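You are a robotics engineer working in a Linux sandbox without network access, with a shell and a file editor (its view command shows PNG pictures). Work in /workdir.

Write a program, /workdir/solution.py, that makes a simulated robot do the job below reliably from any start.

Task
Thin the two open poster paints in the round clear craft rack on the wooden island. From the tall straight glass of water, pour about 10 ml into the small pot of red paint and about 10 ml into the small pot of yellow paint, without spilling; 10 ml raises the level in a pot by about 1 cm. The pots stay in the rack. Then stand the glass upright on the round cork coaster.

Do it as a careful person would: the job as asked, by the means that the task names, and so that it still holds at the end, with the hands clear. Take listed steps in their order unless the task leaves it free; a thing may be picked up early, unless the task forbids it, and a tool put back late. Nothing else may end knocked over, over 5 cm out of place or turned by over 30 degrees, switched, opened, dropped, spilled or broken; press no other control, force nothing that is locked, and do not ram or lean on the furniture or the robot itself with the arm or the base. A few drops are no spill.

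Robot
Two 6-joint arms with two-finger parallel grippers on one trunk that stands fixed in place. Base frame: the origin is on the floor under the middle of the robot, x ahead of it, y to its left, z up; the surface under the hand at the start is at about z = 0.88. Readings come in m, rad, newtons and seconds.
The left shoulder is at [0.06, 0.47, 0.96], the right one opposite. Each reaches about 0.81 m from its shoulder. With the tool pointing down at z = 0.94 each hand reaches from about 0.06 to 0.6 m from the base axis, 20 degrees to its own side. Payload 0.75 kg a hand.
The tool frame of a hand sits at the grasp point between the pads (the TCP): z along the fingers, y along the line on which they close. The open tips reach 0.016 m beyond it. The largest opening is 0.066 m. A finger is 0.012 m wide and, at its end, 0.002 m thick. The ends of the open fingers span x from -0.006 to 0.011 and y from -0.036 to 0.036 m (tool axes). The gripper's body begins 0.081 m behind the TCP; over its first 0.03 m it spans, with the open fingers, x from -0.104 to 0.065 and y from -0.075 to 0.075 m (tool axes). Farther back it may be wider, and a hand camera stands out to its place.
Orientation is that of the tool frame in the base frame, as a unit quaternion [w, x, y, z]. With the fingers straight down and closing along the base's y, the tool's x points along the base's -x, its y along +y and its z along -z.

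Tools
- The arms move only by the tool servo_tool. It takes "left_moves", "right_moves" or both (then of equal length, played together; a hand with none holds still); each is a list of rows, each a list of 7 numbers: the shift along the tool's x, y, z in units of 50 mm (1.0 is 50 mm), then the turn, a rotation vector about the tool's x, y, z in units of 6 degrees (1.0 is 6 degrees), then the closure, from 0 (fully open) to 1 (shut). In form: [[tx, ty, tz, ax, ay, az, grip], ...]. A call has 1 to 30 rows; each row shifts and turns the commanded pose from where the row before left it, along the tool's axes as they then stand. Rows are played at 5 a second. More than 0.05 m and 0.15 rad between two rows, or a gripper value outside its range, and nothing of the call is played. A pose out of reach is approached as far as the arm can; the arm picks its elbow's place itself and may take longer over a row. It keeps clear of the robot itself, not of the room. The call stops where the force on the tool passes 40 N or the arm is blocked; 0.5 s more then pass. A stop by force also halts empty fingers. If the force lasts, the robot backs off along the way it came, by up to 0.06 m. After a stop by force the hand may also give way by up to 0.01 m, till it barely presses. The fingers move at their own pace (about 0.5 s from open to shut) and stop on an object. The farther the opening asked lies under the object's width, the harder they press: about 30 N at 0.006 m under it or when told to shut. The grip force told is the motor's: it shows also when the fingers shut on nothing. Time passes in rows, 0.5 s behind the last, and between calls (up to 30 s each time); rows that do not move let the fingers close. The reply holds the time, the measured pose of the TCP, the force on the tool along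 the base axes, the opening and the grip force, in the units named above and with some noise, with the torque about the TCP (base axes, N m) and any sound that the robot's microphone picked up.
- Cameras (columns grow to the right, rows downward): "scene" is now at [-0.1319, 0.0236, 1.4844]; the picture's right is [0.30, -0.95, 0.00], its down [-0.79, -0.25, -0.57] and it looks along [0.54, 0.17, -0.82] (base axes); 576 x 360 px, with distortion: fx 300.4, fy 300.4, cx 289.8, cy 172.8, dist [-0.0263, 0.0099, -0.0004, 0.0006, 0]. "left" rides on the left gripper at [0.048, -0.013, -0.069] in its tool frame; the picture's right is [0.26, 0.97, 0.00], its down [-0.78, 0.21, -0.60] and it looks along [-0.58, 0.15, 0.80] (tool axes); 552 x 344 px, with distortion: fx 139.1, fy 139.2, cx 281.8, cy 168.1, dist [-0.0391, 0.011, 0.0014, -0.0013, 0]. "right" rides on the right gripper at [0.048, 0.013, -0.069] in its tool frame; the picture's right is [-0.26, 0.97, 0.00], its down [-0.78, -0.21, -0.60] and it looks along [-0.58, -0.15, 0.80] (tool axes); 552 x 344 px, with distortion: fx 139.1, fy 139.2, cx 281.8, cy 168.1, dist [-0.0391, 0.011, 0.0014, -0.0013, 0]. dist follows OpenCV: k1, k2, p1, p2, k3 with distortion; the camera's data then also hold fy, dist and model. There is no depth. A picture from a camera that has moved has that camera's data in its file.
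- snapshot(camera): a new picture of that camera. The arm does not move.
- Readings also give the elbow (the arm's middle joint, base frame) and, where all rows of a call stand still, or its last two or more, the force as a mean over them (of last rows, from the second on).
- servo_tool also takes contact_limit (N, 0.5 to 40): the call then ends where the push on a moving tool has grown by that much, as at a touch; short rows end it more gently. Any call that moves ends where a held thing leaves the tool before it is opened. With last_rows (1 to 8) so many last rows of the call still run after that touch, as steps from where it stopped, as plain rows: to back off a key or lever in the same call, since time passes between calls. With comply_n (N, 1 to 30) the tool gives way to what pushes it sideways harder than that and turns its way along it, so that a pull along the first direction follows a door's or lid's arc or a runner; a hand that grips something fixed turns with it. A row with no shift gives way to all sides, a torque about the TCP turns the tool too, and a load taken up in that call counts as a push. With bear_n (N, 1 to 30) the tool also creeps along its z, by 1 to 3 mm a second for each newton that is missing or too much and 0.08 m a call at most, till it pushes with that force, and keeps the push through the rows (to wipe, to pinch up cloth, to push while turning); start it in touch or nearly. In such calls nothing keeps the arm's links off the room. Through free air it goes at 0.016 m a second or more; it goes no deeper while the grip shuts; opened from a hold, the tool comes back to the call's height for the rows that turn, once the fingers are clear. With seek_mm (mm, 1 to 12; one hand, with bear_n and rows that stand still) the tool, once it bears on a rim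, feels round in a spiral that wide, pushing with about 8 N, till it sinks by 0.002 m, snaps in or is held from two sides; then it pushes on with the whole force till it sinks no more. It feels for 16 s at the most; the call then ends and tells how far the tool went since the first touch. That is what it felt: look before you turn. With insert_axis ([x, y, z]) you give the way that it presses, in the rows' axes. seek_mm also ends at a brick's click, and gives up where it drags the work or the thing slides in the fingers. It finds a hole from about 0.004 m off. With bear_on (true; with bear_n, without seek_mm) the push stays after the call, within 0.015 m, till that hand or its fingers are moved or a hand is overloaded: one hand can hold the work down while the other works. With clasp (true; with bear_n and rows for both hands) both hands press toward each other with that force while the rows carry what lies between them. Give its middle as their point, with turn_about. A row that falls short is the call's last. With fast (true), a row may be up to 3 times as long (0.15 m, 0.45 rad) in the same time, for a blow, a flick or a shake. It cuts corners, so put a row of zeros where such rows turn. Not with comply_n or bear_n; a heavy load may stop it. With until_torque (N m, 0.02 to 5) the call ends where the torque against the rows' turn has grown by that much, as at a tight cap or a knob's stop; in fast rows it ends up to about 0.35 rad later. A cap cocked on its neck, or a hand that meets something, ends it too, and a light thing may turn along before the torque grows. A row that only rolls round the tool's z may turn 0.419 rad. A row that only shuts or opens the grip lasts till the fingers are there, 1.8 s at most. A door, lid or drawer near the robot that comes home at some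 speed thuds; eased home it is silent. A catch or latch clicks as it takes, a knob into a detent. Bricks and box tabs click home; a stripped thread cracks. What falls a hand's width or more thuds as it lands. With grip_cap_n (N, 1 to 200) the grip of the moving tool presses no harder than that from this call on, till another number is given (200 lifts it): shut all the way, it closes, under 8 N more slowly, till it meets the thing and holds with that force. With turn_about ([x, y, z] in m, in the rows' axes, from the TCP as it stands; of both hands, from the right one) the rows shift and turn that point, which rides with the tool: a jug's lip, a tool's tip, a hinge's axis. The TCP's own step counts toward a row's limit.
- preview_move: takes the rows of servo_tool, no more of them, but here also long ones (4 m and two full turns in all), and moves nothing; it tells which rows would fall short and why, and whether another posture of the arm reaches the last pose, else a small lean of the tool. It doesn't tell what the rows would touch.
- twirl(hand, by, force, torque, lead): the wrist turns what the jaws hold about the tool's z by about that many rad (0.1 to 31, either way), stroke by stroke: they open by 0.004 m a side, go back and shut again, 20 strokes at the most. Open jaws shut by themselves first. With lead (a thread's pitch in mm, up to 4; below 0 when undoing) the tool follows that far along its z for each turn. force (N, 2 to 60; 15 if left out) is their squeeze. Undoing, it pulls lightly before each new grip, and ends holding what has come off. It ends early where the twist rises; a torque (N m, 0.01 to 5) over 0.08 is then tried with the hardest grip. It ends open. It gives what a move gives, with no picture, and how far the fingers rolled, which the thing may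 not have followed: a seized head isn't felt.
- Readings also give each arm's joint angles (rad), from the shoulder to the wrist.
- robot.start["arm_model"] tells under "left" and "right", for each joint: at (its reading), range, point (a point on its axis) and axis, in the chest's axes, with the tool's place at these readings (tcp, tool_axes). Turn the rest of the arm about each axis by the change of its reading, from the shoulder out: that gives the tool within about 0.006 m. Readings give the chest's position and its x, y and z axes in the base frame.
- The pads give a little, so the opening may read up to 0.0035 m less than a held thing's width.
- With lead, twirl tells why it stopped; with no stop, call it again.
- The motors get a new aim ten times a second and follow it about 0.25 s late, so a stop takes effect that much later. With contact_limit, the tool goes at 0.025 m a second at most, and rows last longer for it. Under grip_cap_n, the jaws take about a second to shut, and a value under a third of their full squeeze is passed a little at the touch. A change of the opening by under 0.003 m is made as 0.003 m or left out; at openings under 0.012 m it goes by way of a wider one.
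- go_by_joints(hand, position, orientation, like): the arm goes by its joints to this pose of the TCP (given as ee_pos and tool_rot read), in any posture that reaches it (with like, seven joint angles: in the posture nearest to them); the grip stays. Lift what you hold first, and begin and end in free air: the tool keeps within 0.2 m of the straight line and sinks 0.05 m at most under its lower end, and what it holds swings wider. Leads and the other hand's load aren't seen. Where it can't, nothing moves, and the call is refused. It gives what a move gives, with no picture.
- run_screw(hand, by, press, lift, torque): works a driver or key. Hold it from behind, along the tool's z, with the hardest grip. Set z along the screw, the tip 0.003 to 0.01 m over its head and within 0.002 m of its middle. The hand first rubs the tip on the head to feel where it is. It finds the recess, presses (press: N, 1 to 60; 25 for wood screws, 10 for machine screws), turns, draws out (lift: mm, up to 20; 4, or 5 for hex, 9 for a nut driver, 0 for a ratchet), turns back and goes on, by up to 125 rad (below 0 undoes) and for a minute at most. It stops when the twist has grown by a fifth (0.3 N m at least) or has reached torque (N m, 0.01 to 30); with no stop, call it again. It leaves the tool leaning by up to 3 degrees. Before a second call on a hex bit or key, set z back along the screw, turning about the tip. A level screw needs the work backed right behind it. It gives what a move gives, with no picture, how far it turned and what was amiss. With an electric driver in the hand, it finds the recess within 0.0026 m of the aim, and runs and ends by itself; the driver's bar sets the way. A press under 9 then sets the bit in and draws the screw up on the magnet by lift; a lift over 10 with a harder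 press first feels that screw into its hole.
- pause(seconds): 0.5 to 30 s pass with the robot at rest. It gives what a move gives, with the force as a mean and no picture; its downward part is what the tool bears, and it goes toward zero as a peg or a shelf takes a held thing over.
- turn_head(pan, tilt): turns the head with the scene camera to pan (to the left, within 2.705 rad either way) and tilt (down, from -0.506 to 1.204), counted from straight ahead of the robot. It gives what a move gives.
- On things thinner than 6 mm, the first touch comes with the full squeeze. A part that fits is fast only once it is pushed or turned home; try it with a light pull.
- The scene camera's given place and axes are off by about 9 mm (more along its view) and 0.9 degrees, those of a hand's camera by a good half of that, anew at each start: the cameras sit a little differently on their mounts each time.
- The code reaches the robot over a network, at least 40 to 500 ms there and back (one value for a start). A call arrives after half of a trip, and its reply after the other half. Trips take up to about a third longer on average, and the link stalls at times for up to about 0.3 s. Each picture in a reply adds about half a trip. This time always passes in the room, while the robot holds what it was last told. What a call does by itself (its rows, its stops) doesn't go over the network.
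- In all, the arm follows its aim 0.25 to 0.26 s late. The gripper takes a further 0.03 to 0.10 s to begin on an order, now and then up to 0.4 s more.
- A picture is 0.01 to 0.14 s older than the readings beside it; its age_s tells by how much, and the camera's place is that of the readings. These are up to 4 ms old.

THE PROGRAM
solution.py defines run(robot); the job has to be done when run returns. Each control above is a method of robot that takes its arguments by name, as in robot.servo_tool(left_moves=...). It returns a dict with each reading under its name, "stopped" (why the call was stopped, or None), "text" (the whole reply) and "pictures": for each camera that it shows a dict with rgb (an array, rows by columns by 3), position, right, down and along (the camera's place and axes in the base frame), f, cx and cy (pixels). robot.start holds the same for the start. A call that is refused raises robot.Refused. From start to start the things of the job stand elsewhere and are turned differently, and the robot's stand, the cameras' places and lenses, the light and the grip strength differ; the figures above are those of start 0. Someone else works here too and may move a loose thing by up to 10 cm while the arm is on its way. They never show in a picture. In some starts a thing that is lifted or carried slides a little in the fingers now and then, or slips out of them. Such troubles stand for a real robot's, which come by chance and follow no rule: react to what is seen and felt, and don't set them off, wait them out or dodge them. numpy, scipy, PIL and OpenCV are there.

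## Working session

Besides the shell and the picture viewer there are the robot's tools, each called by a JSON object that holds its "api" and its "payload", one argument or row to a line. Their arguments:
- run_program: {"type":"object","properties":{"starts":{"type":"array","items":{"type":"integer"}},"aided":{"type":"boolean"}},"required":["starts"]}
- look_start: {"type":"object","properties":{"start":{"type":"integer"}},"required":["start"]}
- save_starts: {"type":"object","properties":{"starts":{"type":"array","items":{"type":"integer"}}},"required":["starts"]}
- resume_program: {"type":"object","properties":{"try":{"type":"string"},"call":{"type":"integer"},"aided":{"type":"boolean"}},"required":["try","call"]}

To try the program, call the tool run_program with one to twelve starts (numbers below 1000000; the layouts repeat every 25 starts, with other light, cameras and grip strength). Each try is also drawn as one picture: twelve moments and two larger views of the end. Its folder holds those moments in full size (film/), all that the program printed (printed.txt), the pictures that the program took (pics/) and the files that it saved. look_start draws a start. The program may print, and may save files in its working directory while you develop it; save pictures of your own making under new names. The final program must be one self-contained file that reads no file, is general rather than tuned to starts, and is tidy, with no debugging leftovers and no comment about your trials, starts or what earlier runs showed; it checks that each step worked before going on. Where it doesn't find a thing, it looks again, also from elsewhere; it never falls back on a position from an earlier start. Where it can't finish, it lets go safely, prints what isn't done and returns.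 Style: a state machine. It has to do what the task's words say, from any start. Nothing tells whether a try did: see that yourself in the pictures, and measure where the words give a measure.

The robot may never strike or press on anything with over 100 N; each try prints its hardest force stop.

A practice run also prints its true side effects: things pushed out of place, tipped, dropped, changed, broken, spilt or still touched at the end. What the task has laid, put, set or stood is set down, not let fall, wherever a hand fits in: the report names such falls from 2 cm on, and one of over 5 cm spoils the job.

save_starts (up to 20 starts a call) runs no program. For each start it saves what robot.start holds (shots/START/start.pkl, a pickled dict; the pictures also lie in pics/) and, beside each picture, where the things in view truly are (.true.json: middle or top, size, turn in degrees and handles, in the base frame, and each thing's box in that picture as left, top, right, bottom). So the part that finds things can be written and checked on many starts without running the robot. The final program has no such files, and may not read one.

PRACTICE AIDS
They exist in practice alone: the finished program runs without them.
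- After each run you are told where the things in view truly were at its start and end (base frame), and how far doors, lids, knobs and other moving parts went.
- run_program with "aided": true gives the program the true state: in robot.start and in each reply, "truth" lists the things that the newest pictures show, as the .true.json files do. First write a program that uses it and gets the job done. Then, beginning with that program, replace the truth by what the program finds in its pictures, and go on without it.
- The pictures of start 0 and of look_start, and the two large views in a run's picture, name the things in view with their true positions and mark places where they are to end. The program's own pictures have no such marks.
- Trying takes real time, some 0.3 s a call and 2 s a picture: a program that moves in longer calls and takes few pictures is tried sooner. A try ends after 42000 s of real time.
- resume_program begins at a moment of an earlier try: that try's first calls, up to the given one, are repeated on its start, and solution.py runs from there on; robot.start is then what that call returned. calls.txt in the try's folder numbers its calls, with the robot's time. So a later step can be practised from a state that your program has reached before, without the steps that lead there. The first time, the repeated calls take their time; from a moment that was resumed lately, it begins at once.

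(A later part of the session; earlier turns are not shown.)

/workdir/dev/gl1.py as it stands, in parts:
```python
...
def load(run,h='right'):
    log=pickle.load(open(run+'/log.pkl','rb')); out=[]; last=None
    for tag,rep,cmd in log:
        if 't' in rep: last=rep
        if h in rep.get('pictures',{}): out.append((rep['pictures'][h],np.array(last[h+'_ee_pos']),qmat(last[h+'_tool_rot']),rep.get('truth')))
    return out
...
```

View /workdir/dev/s.png

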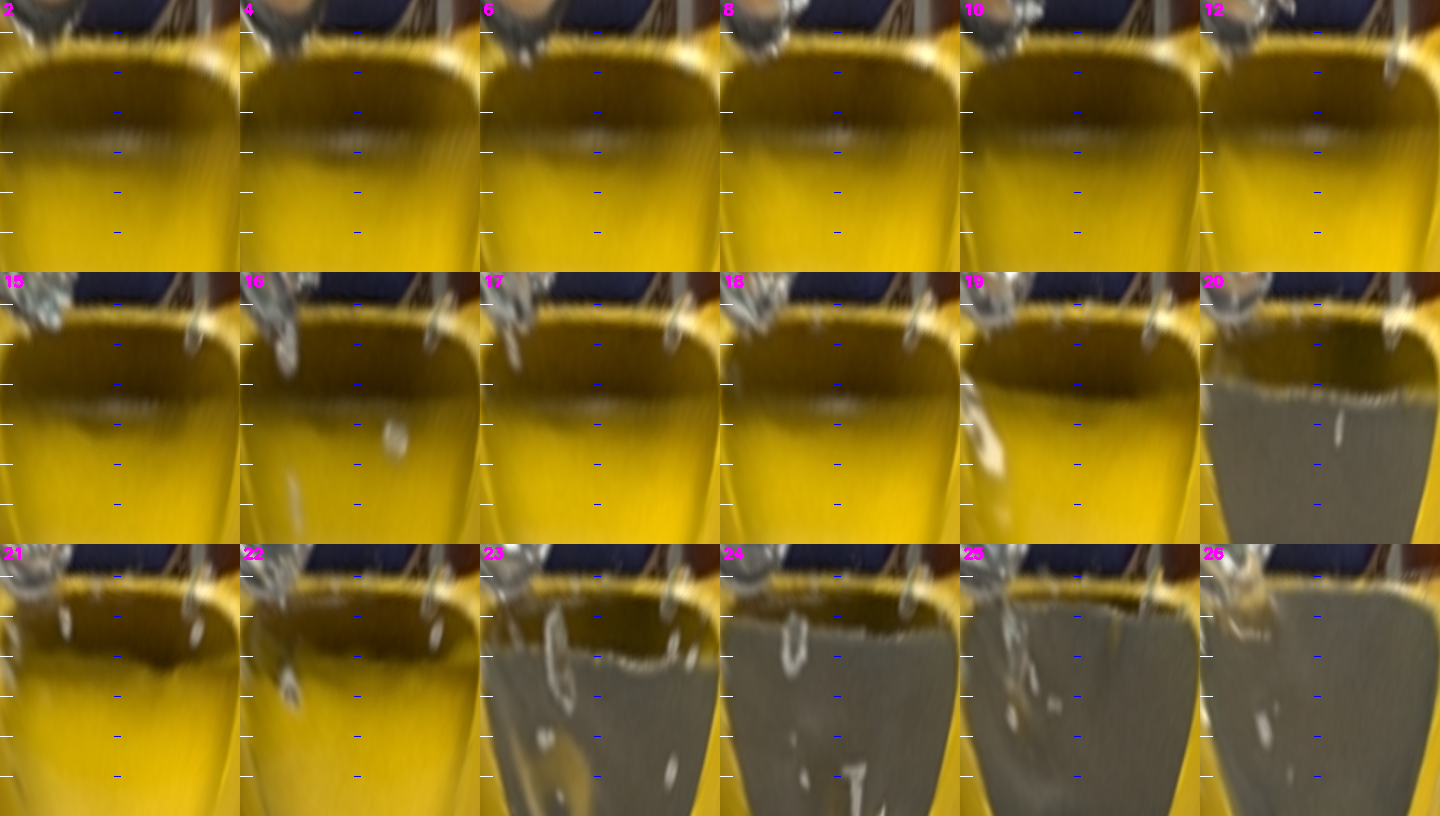

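```bash
cd /workdir; cat dev/explore.py dev/layouts.py dev/top.py; python -c "
import sys; sys.path.insert(0,'dev')
from layouts import *
import json
print(json.load(open('shots/3/pics/'+[f for f in __import__('os').listdir('shots/3/pics') if 'scene' in f and 'true' in f][0])))
"
```

```text
import sys; sys.path.insert(0,'dev')
exec(open('dev/lib0.py').read())
from layouts import layout
def ikv(h,p,R,flip):
    s=SIDE[h]; v=p-HAND*R[...,2]-shoulder(h); d=np.linalg.norm(v,axis=-1)
    g=np.arccos(np.clip((d*d-UPPER**2-FORE**2)/(2*UPPER*FORE),-1,1)); az=np.arctan2(v[...,1],v[...,0])
    q2=np.arctan2(np.hypot(v[...,0],v[...,1]),v[...,2])-np.arctan2(FORE*np.sin(g),UPPER+FORE*np.cos(g))-BEND; q3=g+BEND
    B=Rot.from_euler('ZY',np.c_[az.ravel(),(q2+q3).ravel()]).as_matrix().reshape(R.shape); M=np.swapaxes(B,-1,-2)@R; sg=flip
    return np.stack([s*az,q2,q3,s*np.arctan2(sg*M[...,1,2],sg*M[...,0,2]),sg*np.arccos(np.clip(M[...,2,2],-1,1)),s*np.arctan2(sg*M[...,2,1],-sg*M[...,2,0])],-1),d
def hand_points(h):
    P=[]
    for z,x0,x1,y in((16,-1,9,32),(-5,-9,13,40),(-20,-14,17,47),(-33,-19,25,54),(-45,-23,24,56),(-60,-20,18,56),(-72,-17,15,75),(-95,-17,15,75)):
        P+=[(x,sg*y,z) for x in(x0,(x0+x1)/2,x1) for sg in(1,-1)]
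    P+=[(x,13*SIDE[h]+y,z) for x,z in((52,-60),(63,-72)) for y in(-10,10)]
    P+=[(x,y,z) for x,z in((-105,-108),(-99,-90),(-75,-130),(30,-170),(-30,-170)) for y in(-28,28)]
    return np.array(P)*1e-3
a=np.linspace(0,2*np.pi,24,endpoint=False)
GL=np.vstack([np.c_[0.031*np.cos(a),0.031*np.sin(a),0*a+z] for z in(0,0.05,0.09,0.11,0.125,0.138,0.15)])
def cyl(X,c,r,top):
    dr=np.linalg.norm(X[...,:2]-c[:2],axis=-1)-r; dz=X[...,2]-top
    return np.hypot(np.maximum(dr,0),np.maximum(dz,0))+np.minimum(np.maximum(dr,dz),0)
def dist(X,piv,pots):
    D=[X[...,2]-0.88,cyl(X,piv,0.139,0.930)]
    D.append(np.maximum(cyl(X,piv,0.145,1.0),piv[0]-0.038-X[...,0]))
    for c in([-0.101,-0.037],[-0.108,0.01],[-0.06,-0.02]): D.append(cyl(X,piv+c,0.02,0.957))
    for c in pots: D.append(cyl(X,c,0.018,0.944))
    return np.min(D,0).min(-1)
def gpose(lip,phi,tilt,beta):
    phi,tilt,beta=np.broadcast_arrays(*map(np.radians,(phi,tilt,beta)))
    G=Rot.from_euler('ZYZ',np.c_[phi.ravel(),tilt.ravel(),np.pi/2-beta.ravel()]).as_matrix()
    m=Rot.from_euler('ZY',np.c_[phi.ravel(),tilt.ravel()]).apply([0.031,0,0.15])
    return lip-m,G
def grasp(p,d,deep=0.008):
    R=tool_R(0,p,180); return R,np.array([deep,0,0.15-d])
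if __name__=='__main__':
  p,d,lift=float(sys.argv[1]),float(sys.argv[2]),float(sys.argv[3])
  Rt,tt=grasp(p,d)
  phi,beta=[v.ravel() for v in np.meshgrid(np.arange(-50,51,5),np.arange(15,56,5))]
  for s in range(25):
    L=layout(s); piv=L['yellow'][:2]+[0.077,0.08]; out=[]
    for pot,h,flip in(('red','right',-1),('red','right',1),('red','left',-1),('yellow','right',-1),('yellow','left',-1)):
        P=np.r_[L[pot][:2],0.944]; u=np.c_[np.cos(np.radians(phi)),np.sin(np.radians(phi)),0*phi]; ok=np.ones(len(phi),bool); cl=np.ones(len(phi))
        for tilt,back,up in((79,0.008,lift),(68,0.005,lift+0.004),(55,0.02,0.07)):
            F,G=gpose(P-back*u+[0,0,up],phi,tilt,beta if h=='right' else 180-beta); R=G@Rt; t=F+G@tt
            q,dd=ikv(h,t,R,flip); ok&=(dd<0.592)&(np.abs(q[:,4])>0.25)&(q>LO+0.15).all(1)&(q<HI-0.15).all(1)
            X=np.concatenate([t[:,None]+hand_points(h)@np.swapaxes(R,1,2),F[:,None]+GL@np.swapaxes(G,1,2)],1)
            cl=np.minimum(cl,dist(X,piv,[L['red' if pot=='yellow' else 'yellow']]))
        sc=np.where(ok,np.minimum(cl,0.012)-beta*0.00003,-1); i=sc.argmax()
        out.append('%s-%s%+d %s'%(pot[0],h[0],flip,'%3d %2d %5.1f'%(phi[i],beta[i],cl[i]*1e3) if ok[i] else '   none     '))
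    print('%2d'%s,' | '.join(out))
import json,glob,numpy as np
def layout(s):
    T=[]
    for f in glob.glob(f'/workdir/shots/{s}/pics/*.true.json'): T+=json.load(open(f))['things']
    def all_(n):
        out=[]
        for t in T:
            if t['name']==n and not any(np.allclose(t['centre'],o) for o in out): out.append(np.array(t['centre']))
        return out
    pots=all_('poster paint pot'); lids=[l for l in all_('paint pot lid') if l[2]>0.93]
    op=[p for p in pots if not any(np.linalg.norm(p[:2]-l[:2])<0.01 for l in lids)]
    op.sort(key=lambda p:p[1])
    g=all_('tall glass'); c=all_('coaster')
    return dict(yellow=op[0] if op else None,red=op[-1] if len(op)>1 else None,glass=g[0] if g else None,coaster=c[0] if c else None,loose=[l for l in all_('paint pot lid') if l[2]<0.9],all=T)
if __name__=='__main__':
    for s in range(25):
        L=layout(s); R=np.array([0.06,-0.47]); Lf=np.array([0.06,0.47])
        print(s,' '.join('%s %s R%.2f L%.2f |'%(k[0],np.round(L[k][:2],3),np.linalg.norm(L[k][:2]-R),np.linalg.norm(L[k][:2]-Lf)) if L[k] is not None else k+' ?' for k in('yellow','red','glass','coaster')))
    names={}
    for s in range(25):
        for t in layout(s)['all']: names.setdefault(t['name'],set()).add(s)
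    for n in names: print(n,len(names[n]))
import sys; sys.path.insert(0,'dev')
exec(open('dev/lib0.py').read()); exec(open('dev/vis0.py').read())
from layouts import layout
ims=[]
for s in map(int,sys.argv[1:]):
    st=pickle.load(open(f'shots/{s}/start.pkl','rb')); v=View(st['pictures']['scene']); L=layout(s); piv=L['yellow'][:2]+[0.077,0.08]
    yy,xx=np.meshgrid(np.arange(0.55,-0.6,-0.002),np.arange(0.85,0.05,-0.002))
    X=np.stack([xx,yy,0.88+0*xx],-1); uv=v.project(X).astype(np.float32)
    im=cv2.remap(np.ascontiguousarray(v.rgb[...,::-1]),uv[...,0],uv[...,1],cv2.INTER_CUBIC)
    def P(p): return (int((0.55-p[1])/0.002),int((0.85-p[0])/0.002))
    cv2.circle(im,P(piv),69,(255,0,0),1); cv2.circle(im,P(L['glass']),15,(255,0,255),1); cv2.circle(im,P(L['coaster']),25,(0,255,0),1)
    for x in np.arange(0.1,0.85,0.1): cv2.line(im,P([x,0.55]),P([x,0.52]),(0,0,255),1); cv2.putText(im,'%.1f'%x,P([x,0.51]),0,0.4,(0,0,255),1)
    cv2.putText(im,str(s),(500,20),0,0.7,(0,0,255),2); ims.append(im)
cv2.imwrite('dev/s.png',np.vstack([np.hstack(ims[i:i+3]) for i in range(0,len(ims),3)]))
{'time_s': 0.0, 'things': [{'name': 'tall glass', 'centre': [0.454, -0.276, 0.955], 'size': [0.064, 0.062, 0.15], 'yaw': -28.0, 'tilt': 0, 'foot_top_z': [0.88, 1.03], 'box': [333, 101, 360, 149]}, {'name': 'poster paint pot', 'centre': [0.378, 0.137, 0.92], 'size': [0.041, 0.041, 0.047], 'yaw': -90.0, 'tilt': 0, 'foot_top_z': [0.897, 0.944], 'box': [208, 158, 225, 178]}, {'name': 'poster paint pot', 'centre': [0.393, -0.001, 0.92], 'size': [0.041, 0.041, 0.047], 'yaw': -90.0, 'tilt': 0, 'foot_top_z': [0.897, 0.944], 'box': [255, 149, 269, 168]}, {'name': 'coaster', 'centre': [0.664, -0.212, 0.883], 'size': [0.1, 0.1, 0.006], 'yaw': 24.0, 'tilt': 0, 'foot_top_z': [0.88, 0.886], 'box': [298, 99, 323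, 115]}, {'name': 'paint pot lid', 'centre': [0.362, 0.089, 0.951], 'size': [0.039, 0.039, 0.013], 'yaw': -90.0, 'tilt': 0, 'foot_top_z': [0.944, 0.957], 'box': [223, 156, 237, 170]}, {'name': 'paint pot lid', 'centre': [0.369, 0.042, 0.951], 'size': [0.039, 0.039, 0.013], 'yaw': -90.0, 'tilt': 0, 'foot_top_z': [0.944, 0.957], 'box': [240, 153, 254, 166]}, {'name': 'glue cap', 'centre': [0.47, 0.099, 1.029], 'size': [0.022, 0.022, 0.028], 'yaw': -90.0, 'tilt': 0, 'foot_top_z': [1.015, 1.043], 'box': [218, 117, 226, 124]}, {'name': 'paint pot lid', 'centre': [0.41, 0.059, 0.951], 'size': [0.039, 0.039, 0.013], 'yaw': -90.0, 'tilt': 0, 'foot_top_z': [0.944, 0.957], 'box': [233, 144, 248, 156]}, {'name': 'glue cap', 'centre': [0.464, 0.167, 1.029], 'size': [0.029, 0.029, 0.033], 'yaw': -90.0, 'tilt': 0, 'foot_top_z': [1.012, 1.045], 'box': [195, 115, 203, 129]}, {'name': 'wooden craft stick', 'centre': [0.443, 0.006, 0.983], 'size': [0.018, 0.002, 0.175], 'yaw': -90.0, 'tilt': 14, 'foot_top_z': [0.895, 1.07], 'box': [250, 108, 263, 153]}, {'name': 'poster paint pot', 'centre': [0.362, 0.089, 0.92], 'size': [0.041, 0.041, 0.047], 'yaw': -90.0, 'tilt': 0, 'foot_top_z': [0.897, 0.944], 'box': [224, 163, 241, 180]}, {'name': 'poster paint pot', 'centre': [0.369, 0.042, 0.92], 'size': [0.041, 0.041, 0.047], 'yaw': -90.0, 'tilt': 0, 'foot_top_z': [0.897, 0.944], 'box': [241, 159, 256, 176]}, {'name': 'wooden craft stick', 'centre': [0.454, 0.005, 0.983], 'size': [0.018, 0.002, 0.175], 'yaw': -90.0, 'tilt': 11, 'foot_top_z': [0.896, 1.071], 'box': [253, 105, 262, 148]}, {'name': 'glue cap', 'centre': [0.5, 0.06, 1.023], 'size': [0.022, 0.022, 0.028], 'yaw': -90.0, 'tilt': 0, 'foot_top_z': [1.009, 1.037]}, {'name': 'wooden craft stick', 'centre': [0.465, 0.004, 0.984], 'size': [0.018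, 0.002, 0.175], 'yaw': -90.0, 'tilt': 9, 'foot_top_z': [0.896, 1.071], 'box': [253, 103, 261, 146]}, {'name': 'poster paint pot', 'centre': [0.41, 0.059, 0.92], 'size': [0.041, 0.041, 0.047], 'yaw': -90.0, 'tilt': 0, 'foot_top_z': [0.897, 0.944], 'box': [234, 151, 249, 166]}]}
```

```bash
cd /workdir; python dev/layouts.py; python dev/top.py 0 1 2 5 6 10 13 15 17
```

```text
0 y [0.343 0.12 ] R0.65 L0.45 | r [0.328 0.258] R0.78 L0.34 | g [ 0.393 -0.059] R0.53 L0.63 | c [ 0.522 -0.134] R0.57 L0.76 |
1 y [0.343 0.07 ] R0.61 L0.49 | r [0.328 0.208] R0.73 L0.37 | g [ 0.435 -0.085] R0.54 L0.67 | c [ 0.617 -0.213] R0.61 L0.88 |
2 y [0.412 0.12 ] R0.69 L0.50 | r [0.414 0.268] R0.82 L0.41 | g [0.389 0.021] R0.59 L0.56 | c [ 0.584 -0.081] R0.65 L0.76 |
3 y [ 0.393 -0.001] R0.58 L0.58 | r [0.378 0.137] R0.69 L0.46 | g [ 0.454 -0.276] R0.44 L0.84 | c [ 0.664 -0.212] R0.66 L0.91 |
4 y [ 0.393 -0.155] R0.46 L0.71 | r [ 0.378 -0.017] R0.55 L0.58 | g [ 0.283 -0.252] R0.31 L0.76 | c [ 0.536 -0.334] R0.50 L0.93 |
5 y [0.393 0.031] R0.60 L0.55 | r [0.378 0.169] R0.71 L0.44 | g [ 0.327 -0.089] R0.47 L0.62 | c [ 0.586 -0.15 ] R0.62 L0.81 |
6 y [0.465 0.02 ] R0.64 L0.61 | r [0.45  0.158] R0.74 L0.50 | g [ 0.591 -0.107] R0.64 L0.78 | c [ 0.546 -0.25 ] R0.53 L0.87 |
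7 y [ 0.393 -0.058] R0.53 L0.62 | r [0.378 0.08 ] R0.64 L0.50 | g [ 0.475 -0.211] R0.49 L0.80 | c [ 0.594 -0.267] R0.57 L0.91 |
8 y [ 0.343 -0.169] R0.41 L0.70 | r [ 0.328 -0.031] R0.51 L0.57 | g [ 0.365 -0.331] R0.34 L0.86 | c [ 0.518 -0.376] R0.47 L0.96 |
9 y [ 0.35 -0.03] R0.53 L0.58 | r [0.335 0.108] R0.64 L0.45 | g [ 0.483 -0.159] R0.53 L0.76 | c [ 0.599 -0.369] R0.55 L1.00 |
10 y [0.408 0.07 ] R0.64 L0.53 | r [0.393 0.208] R0.76 L0.42 | g [ 0.437 -0.053] R0.56 L0.64 | c [ 0.598 -0.169] R0.62 L0.84 |
11 y [ 0.437 -0.08 ] R0.54 L0.67 | r [0.422 0.058] R0.64 L0.55 | g [ 0.484 -0.294] R0.46 L0.87 | c [ 0.698 -0.268] R0.67 L0.98 |
12 y [ 0.343 -0.139] R0.44 L0.67 | r [ 0.328 -0.001] R0.54 L0.54 | g [ 0.297 -0.317] R0.28 L0.82 | c [ 0.462 -0.392] R0.41 L0.95 |
13 y [0.439 0.02 ] R0.62 L0.59 | r [0.424 0.158] R0.73 L0.48 | g [ 0.379 -0.195] R0.42 L0.74 | c [ 0.634 -0.211] R0.63 L0.89 |
14 y [ 0.443 -0.032] R0.58 L0.63 | r [0.43  0.116] R0.69 L0.51 | g [ 0.408 -0.128] R0.49 L0.69 | c [ 0.634 -0.225] R0.62 L0.90 |
15 y [0.354 0.02 ] R0.57 L0.54 | r [0.339 0.158] R0.69 L0.42 | g [ 0.409 -0.142] R0.48 L0.70 | c [ 0.623 -0.194] R0.63 L0.87 |
16 y [ 0.447 -0.03 ] R0.59 L0.63 | r [0.432 0.108] R0.69 L0.52 | g [ 0.36  -0.232] R0.38 L0.76 | c [ 0.714 -0.278] R0.68 L0.99 |
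17 y [0.36 0.07] R0.62 L0.50 | r [0.374 0.215] R0.75 L0.40 | g [ 0.349 -0.183] R0.41 L0.71 | c [ 0.5   -0.088] R0.58 L0.71 |
18 y [ 0.393 -0.123] R0.48 L0.68 | r [0.378 0.015] R0.58 L0.56 | g [ 0.361 -0.31 ] R0.34 L0.84 | c [ 0.6   -0.347] R0.55 L0.98 |
19 y [ 0.453 -0.08 ] R0.55 L0.68 | r [0.438 0.058] R0.65 L0.56 | g [ 0.362 -0.16 ] R0.43 L0.70 | c [ 0.63  -0.269] R0.60 L0.93 |
20 y [ 0.393 -0.099] R0.50 L0.66 | r [0.378 0.039] R0.60 L0.54 | g [ 0.345 -0.248] R0.36 L0.77 | c [ 0.617 -0.313] R0.58 L0.96 |
21 y [0.343 0.07 ] R0.61 L0.49 | r [0.328 0.208] R0.73 L0.37 | g [ 0.494 -0.047] R0.61 L0.68 | c [ 0.499 -0.172] R0.53 L0.78 |
22 y [0.256 0.12 ] R0.62 L0.40 | r [0.241 0.258] R0.75 L0.28 | g [ 0.309 -0.003] R0.53 L0.53 | c [ 0.402 -0.189] R0.44 L0.74 |
23 y [ 0.298 -0.08 ] R0.46 L0.60 | r [0.283 0.058] R0.57 L0.47 | g [ 0.404 -0.263] R0.40 L0.81 | c [ 0.549 -0.272] R0.53 L0.89 |
24 y [0.474 0.12 ] R0.72 L0.54 | r [0.486 0.269] R0.85 L0.47 | g [ 0.441 -0.027] R0.58 L0.63 | c [ 0.469 -0.15 ] R0.52 L0.74 |
tall glass 25
poster paint pot 25
coaster 25
paint pot lid 25
wooden craft stick 25
glue cap 23
art brush 15
green pencil 9
```

View /workdir/dev/s.png

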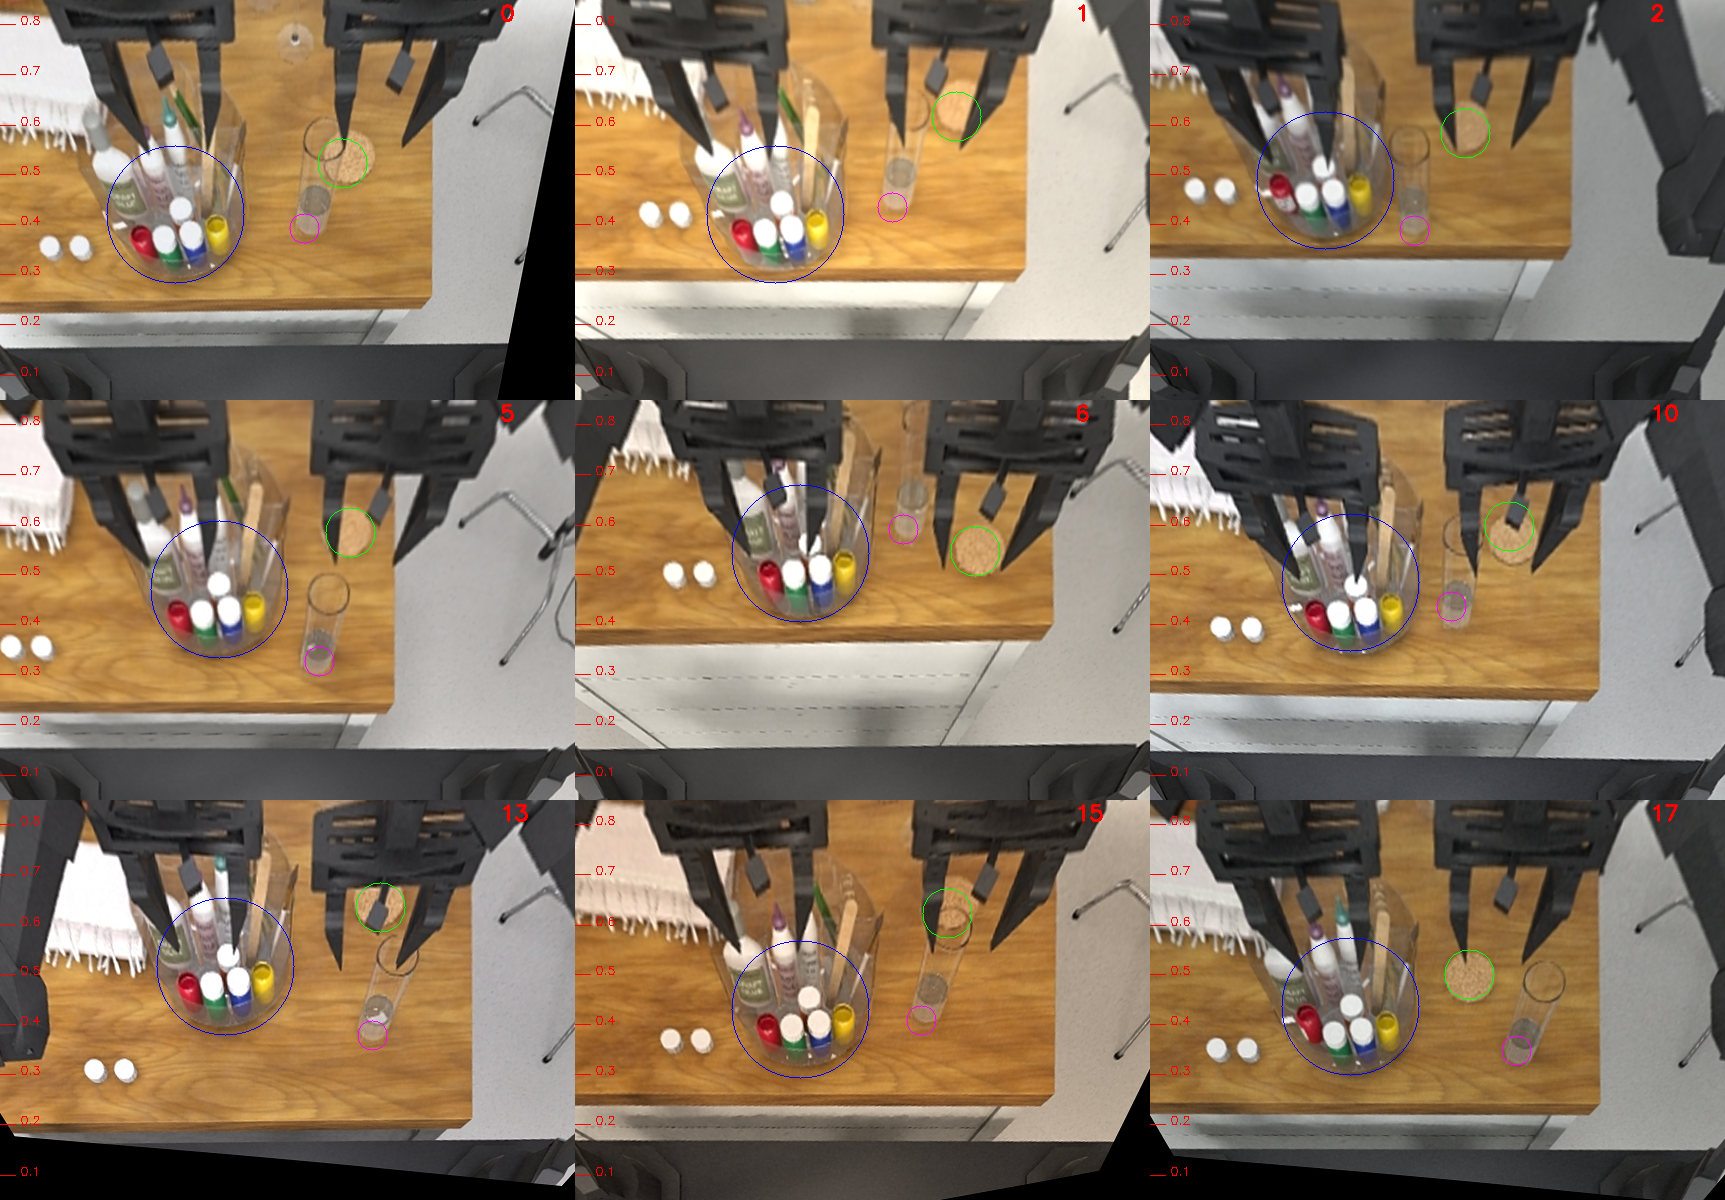

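```bash
cd /workdir; ls runs/012_start9/film runs/010_start14/film; python -c "
import cv2,glob
f=sorted(glob.glob('runs/012_start9/film/*'))
for x in f: print(x,cv2.imread(x).shape if x.endswith('png') else '')
"; python -c "
import pickle
s=pickle.load(open('shots/0/start.pkl','rb')); print(s.keys()); print(s['text'][:1500] if 'text' in s else '')
print(s['arm_model'])"
```

```text
runs/010_start14/film:
00_0s.png
01_0s.png
02_6s.png
03_6s.png
04_6s.png
05_6s.png
06_12s.png
07_12s.png
08_12s.png
09_12s.png
10_14s.png
11_14s.png

runs/012_start9/film:
00_0s.png
01_0s.png
02_5s.png
03_5s.png
04_5s.png
05_11s.png
06_11s.png
07_16s.png
08_16s.png
09_16s.png
10_18s.png
11_18s.png
runs/012_start9/film/00_0s.png (400, 640, 3)
runs/012_start9/film/01_0s.png (400, 640, 3)
runs/012_start9/film/02_5s.png (400, 640, 3)
runs/012_start9/film/03_5s.png (400, 640, 3)
runs/012_start9/film/04_5s.png (400, 640, 3)
runs/012_start9/film/05_11s.png (400, 640, 3)
runs/012_start9/film/06_11s.png (400, 640, 3)
runs/012_start9/film/07_16s.png (400, 640, 3)
runs/012_start9/film/08_16s.png (400, 640, 3)
runs/012_start9/film/09_16s.png (400, 640, 3)
runs/012_start9/film/10_18s.png (400, 640, 3)
runs/012_start9/film/11_18s.png (400, 640, 3)
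dict_keys(['stopped', 'text', 't', 'left_ee_pos', 'left_tool_rot', 'left_ft_force', 'left_ft_torque', 'left_finger_gap', 'left_gripper_force', 'left_joint angles', 'left_elbow', 'right_ee_pos', 'right_tool_rot', 'right_ft_force', 'right_ft_torque', 'right_finger_gap', 'right_gripper_force', 'right_joint angles', 'right_elbow', 'chest position', 'chest axes', 'head pan, tilt', 'pictures', 'arm_model'])
t: 0.0
left_ee_pos: [0.2633, 0.1224, 1.1504]
left_tool_rot: [-0.003, 0.001, 1.0, 0.005]
left_ft_force: [0.4, 0.3, 0.2]
left_ft_torque: [0.03, 0.05, 0.03]
left_finger_gap: 0.066
left_gripper_force: 0.0
left_joint angles: [1.042, 0.232, 0.0, 0.958, 0.0, 1.965, 1.038]
left_elbow: [0.1242, 0.3612, 1.2379]
right_ee_pos: [0.2726, -0.1002, 1.1502]
right_tool_rot: [-0.003, 0.0, 1.0, -0.005]
right_ft_force: [0.1, 0.4, 0.6]
right_ft_torque: [0.03, 0.0, 0.04]
right_finger_gap: 0.066
right_gripper_force: 0.0
right_joint angles: [1.051, 0.346, 0.0, 0.785, -0.002, 2.023, 1.049]
right_elbow: [0.1379, -0.3329, 1.2219]
chest position: [-0.0001, 0.0, 0.96]
chest axes: [[1.0, -0.0002, 0.0], [0.0002, 1.0, 0.0], [0.0, 0.0, 1.0]]
head pan, tilt: [0.304, 0.969]
{'left': {'at': [1.04161, 0.23126, 0.0, 0.95784, -0.00035, 1.96489, 1.03917], 'range': [[-3.05433, 3.05433], [-1.81514, 1.22173], [0.0, 0.0], [0.03491, 3.10669], [-3.05433, 3.05433], [-1.8326, 2.19911], [-3.05433, 3.05433]], 'point': [[0.06, 0.47, -0.048], [0.06, 0.47, 0.0], [0.06, 0.47, 0.0], [0.124, 0.3606, 0.2784], [0.2177, 0.2004, 0.3529], [0.2646, 0.1203, 0.3901], [0.2639, 0.1214, 0.2854]], 'axis': [[0.0, 0.0, -1.0], [0.8632, 0.5049, 0.0], [0.0, 0.0, 0.0], [0.8632, 0.5049, 0.0], [-0.4686, 0.8011, -0.3725], [0.8631, 0.505, 0.0003], [0.006, -0.0109, 0.9999]], 'slides': [False, False, False, False, False, False, False], 'tcp': [0.2634, 0.1225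, 0.1904], 'tool_axes': [[-1.0, 0.0015, 0.0053], [0.0015, 0.9999, 0.0109], [-0.0052, 0.0109, -0.9999]]}, 'right': {'at': [1.04999, 0.34558, 0.0, 0.7854, -0.00087, 2.02301, 1.04929], 'range': [[-3.05433, 3.05433], [-1.81514, 1.22173], [0.0, 0.0], [0.03491, 3.10669], [-3.05433, 3.05433], [-1.8326, 2.19911], [-3.05433, 3.05433]], 'point': [[0.06, -0.47, -0.0481], [0.06, -0.47, 0.0], [0.06, -0.47, 0.0], [0.1384, -0.3333, 0.2621], [0.2285, -0.1763, 0.3473], [0.2735, -0.0978, 0.3898], [0.273, -0.099, 0.2851]], 'axis': [[0.0, 0.0, 1.0], [-0.8674, 0.4976, 0.0], [0.0, 0.0, 0.0], [-0.8674, 0.4976, 0.0], [0.4503, 0.7848, 0.4258], [-0.8672, 0.498, -0.0008], [-0.0054, -0.0111, -0.9999]], 'slides': [False, False, False, False, False, False, False], 'tcp': [0.2725, -0.1, 0.1901], 'tool_axes': [[-1.0, 0.0006, 0.0046], [0.0006, 0.9999, -0.0111], [-0.0046, -0.0111, -0.9999]]}}
```

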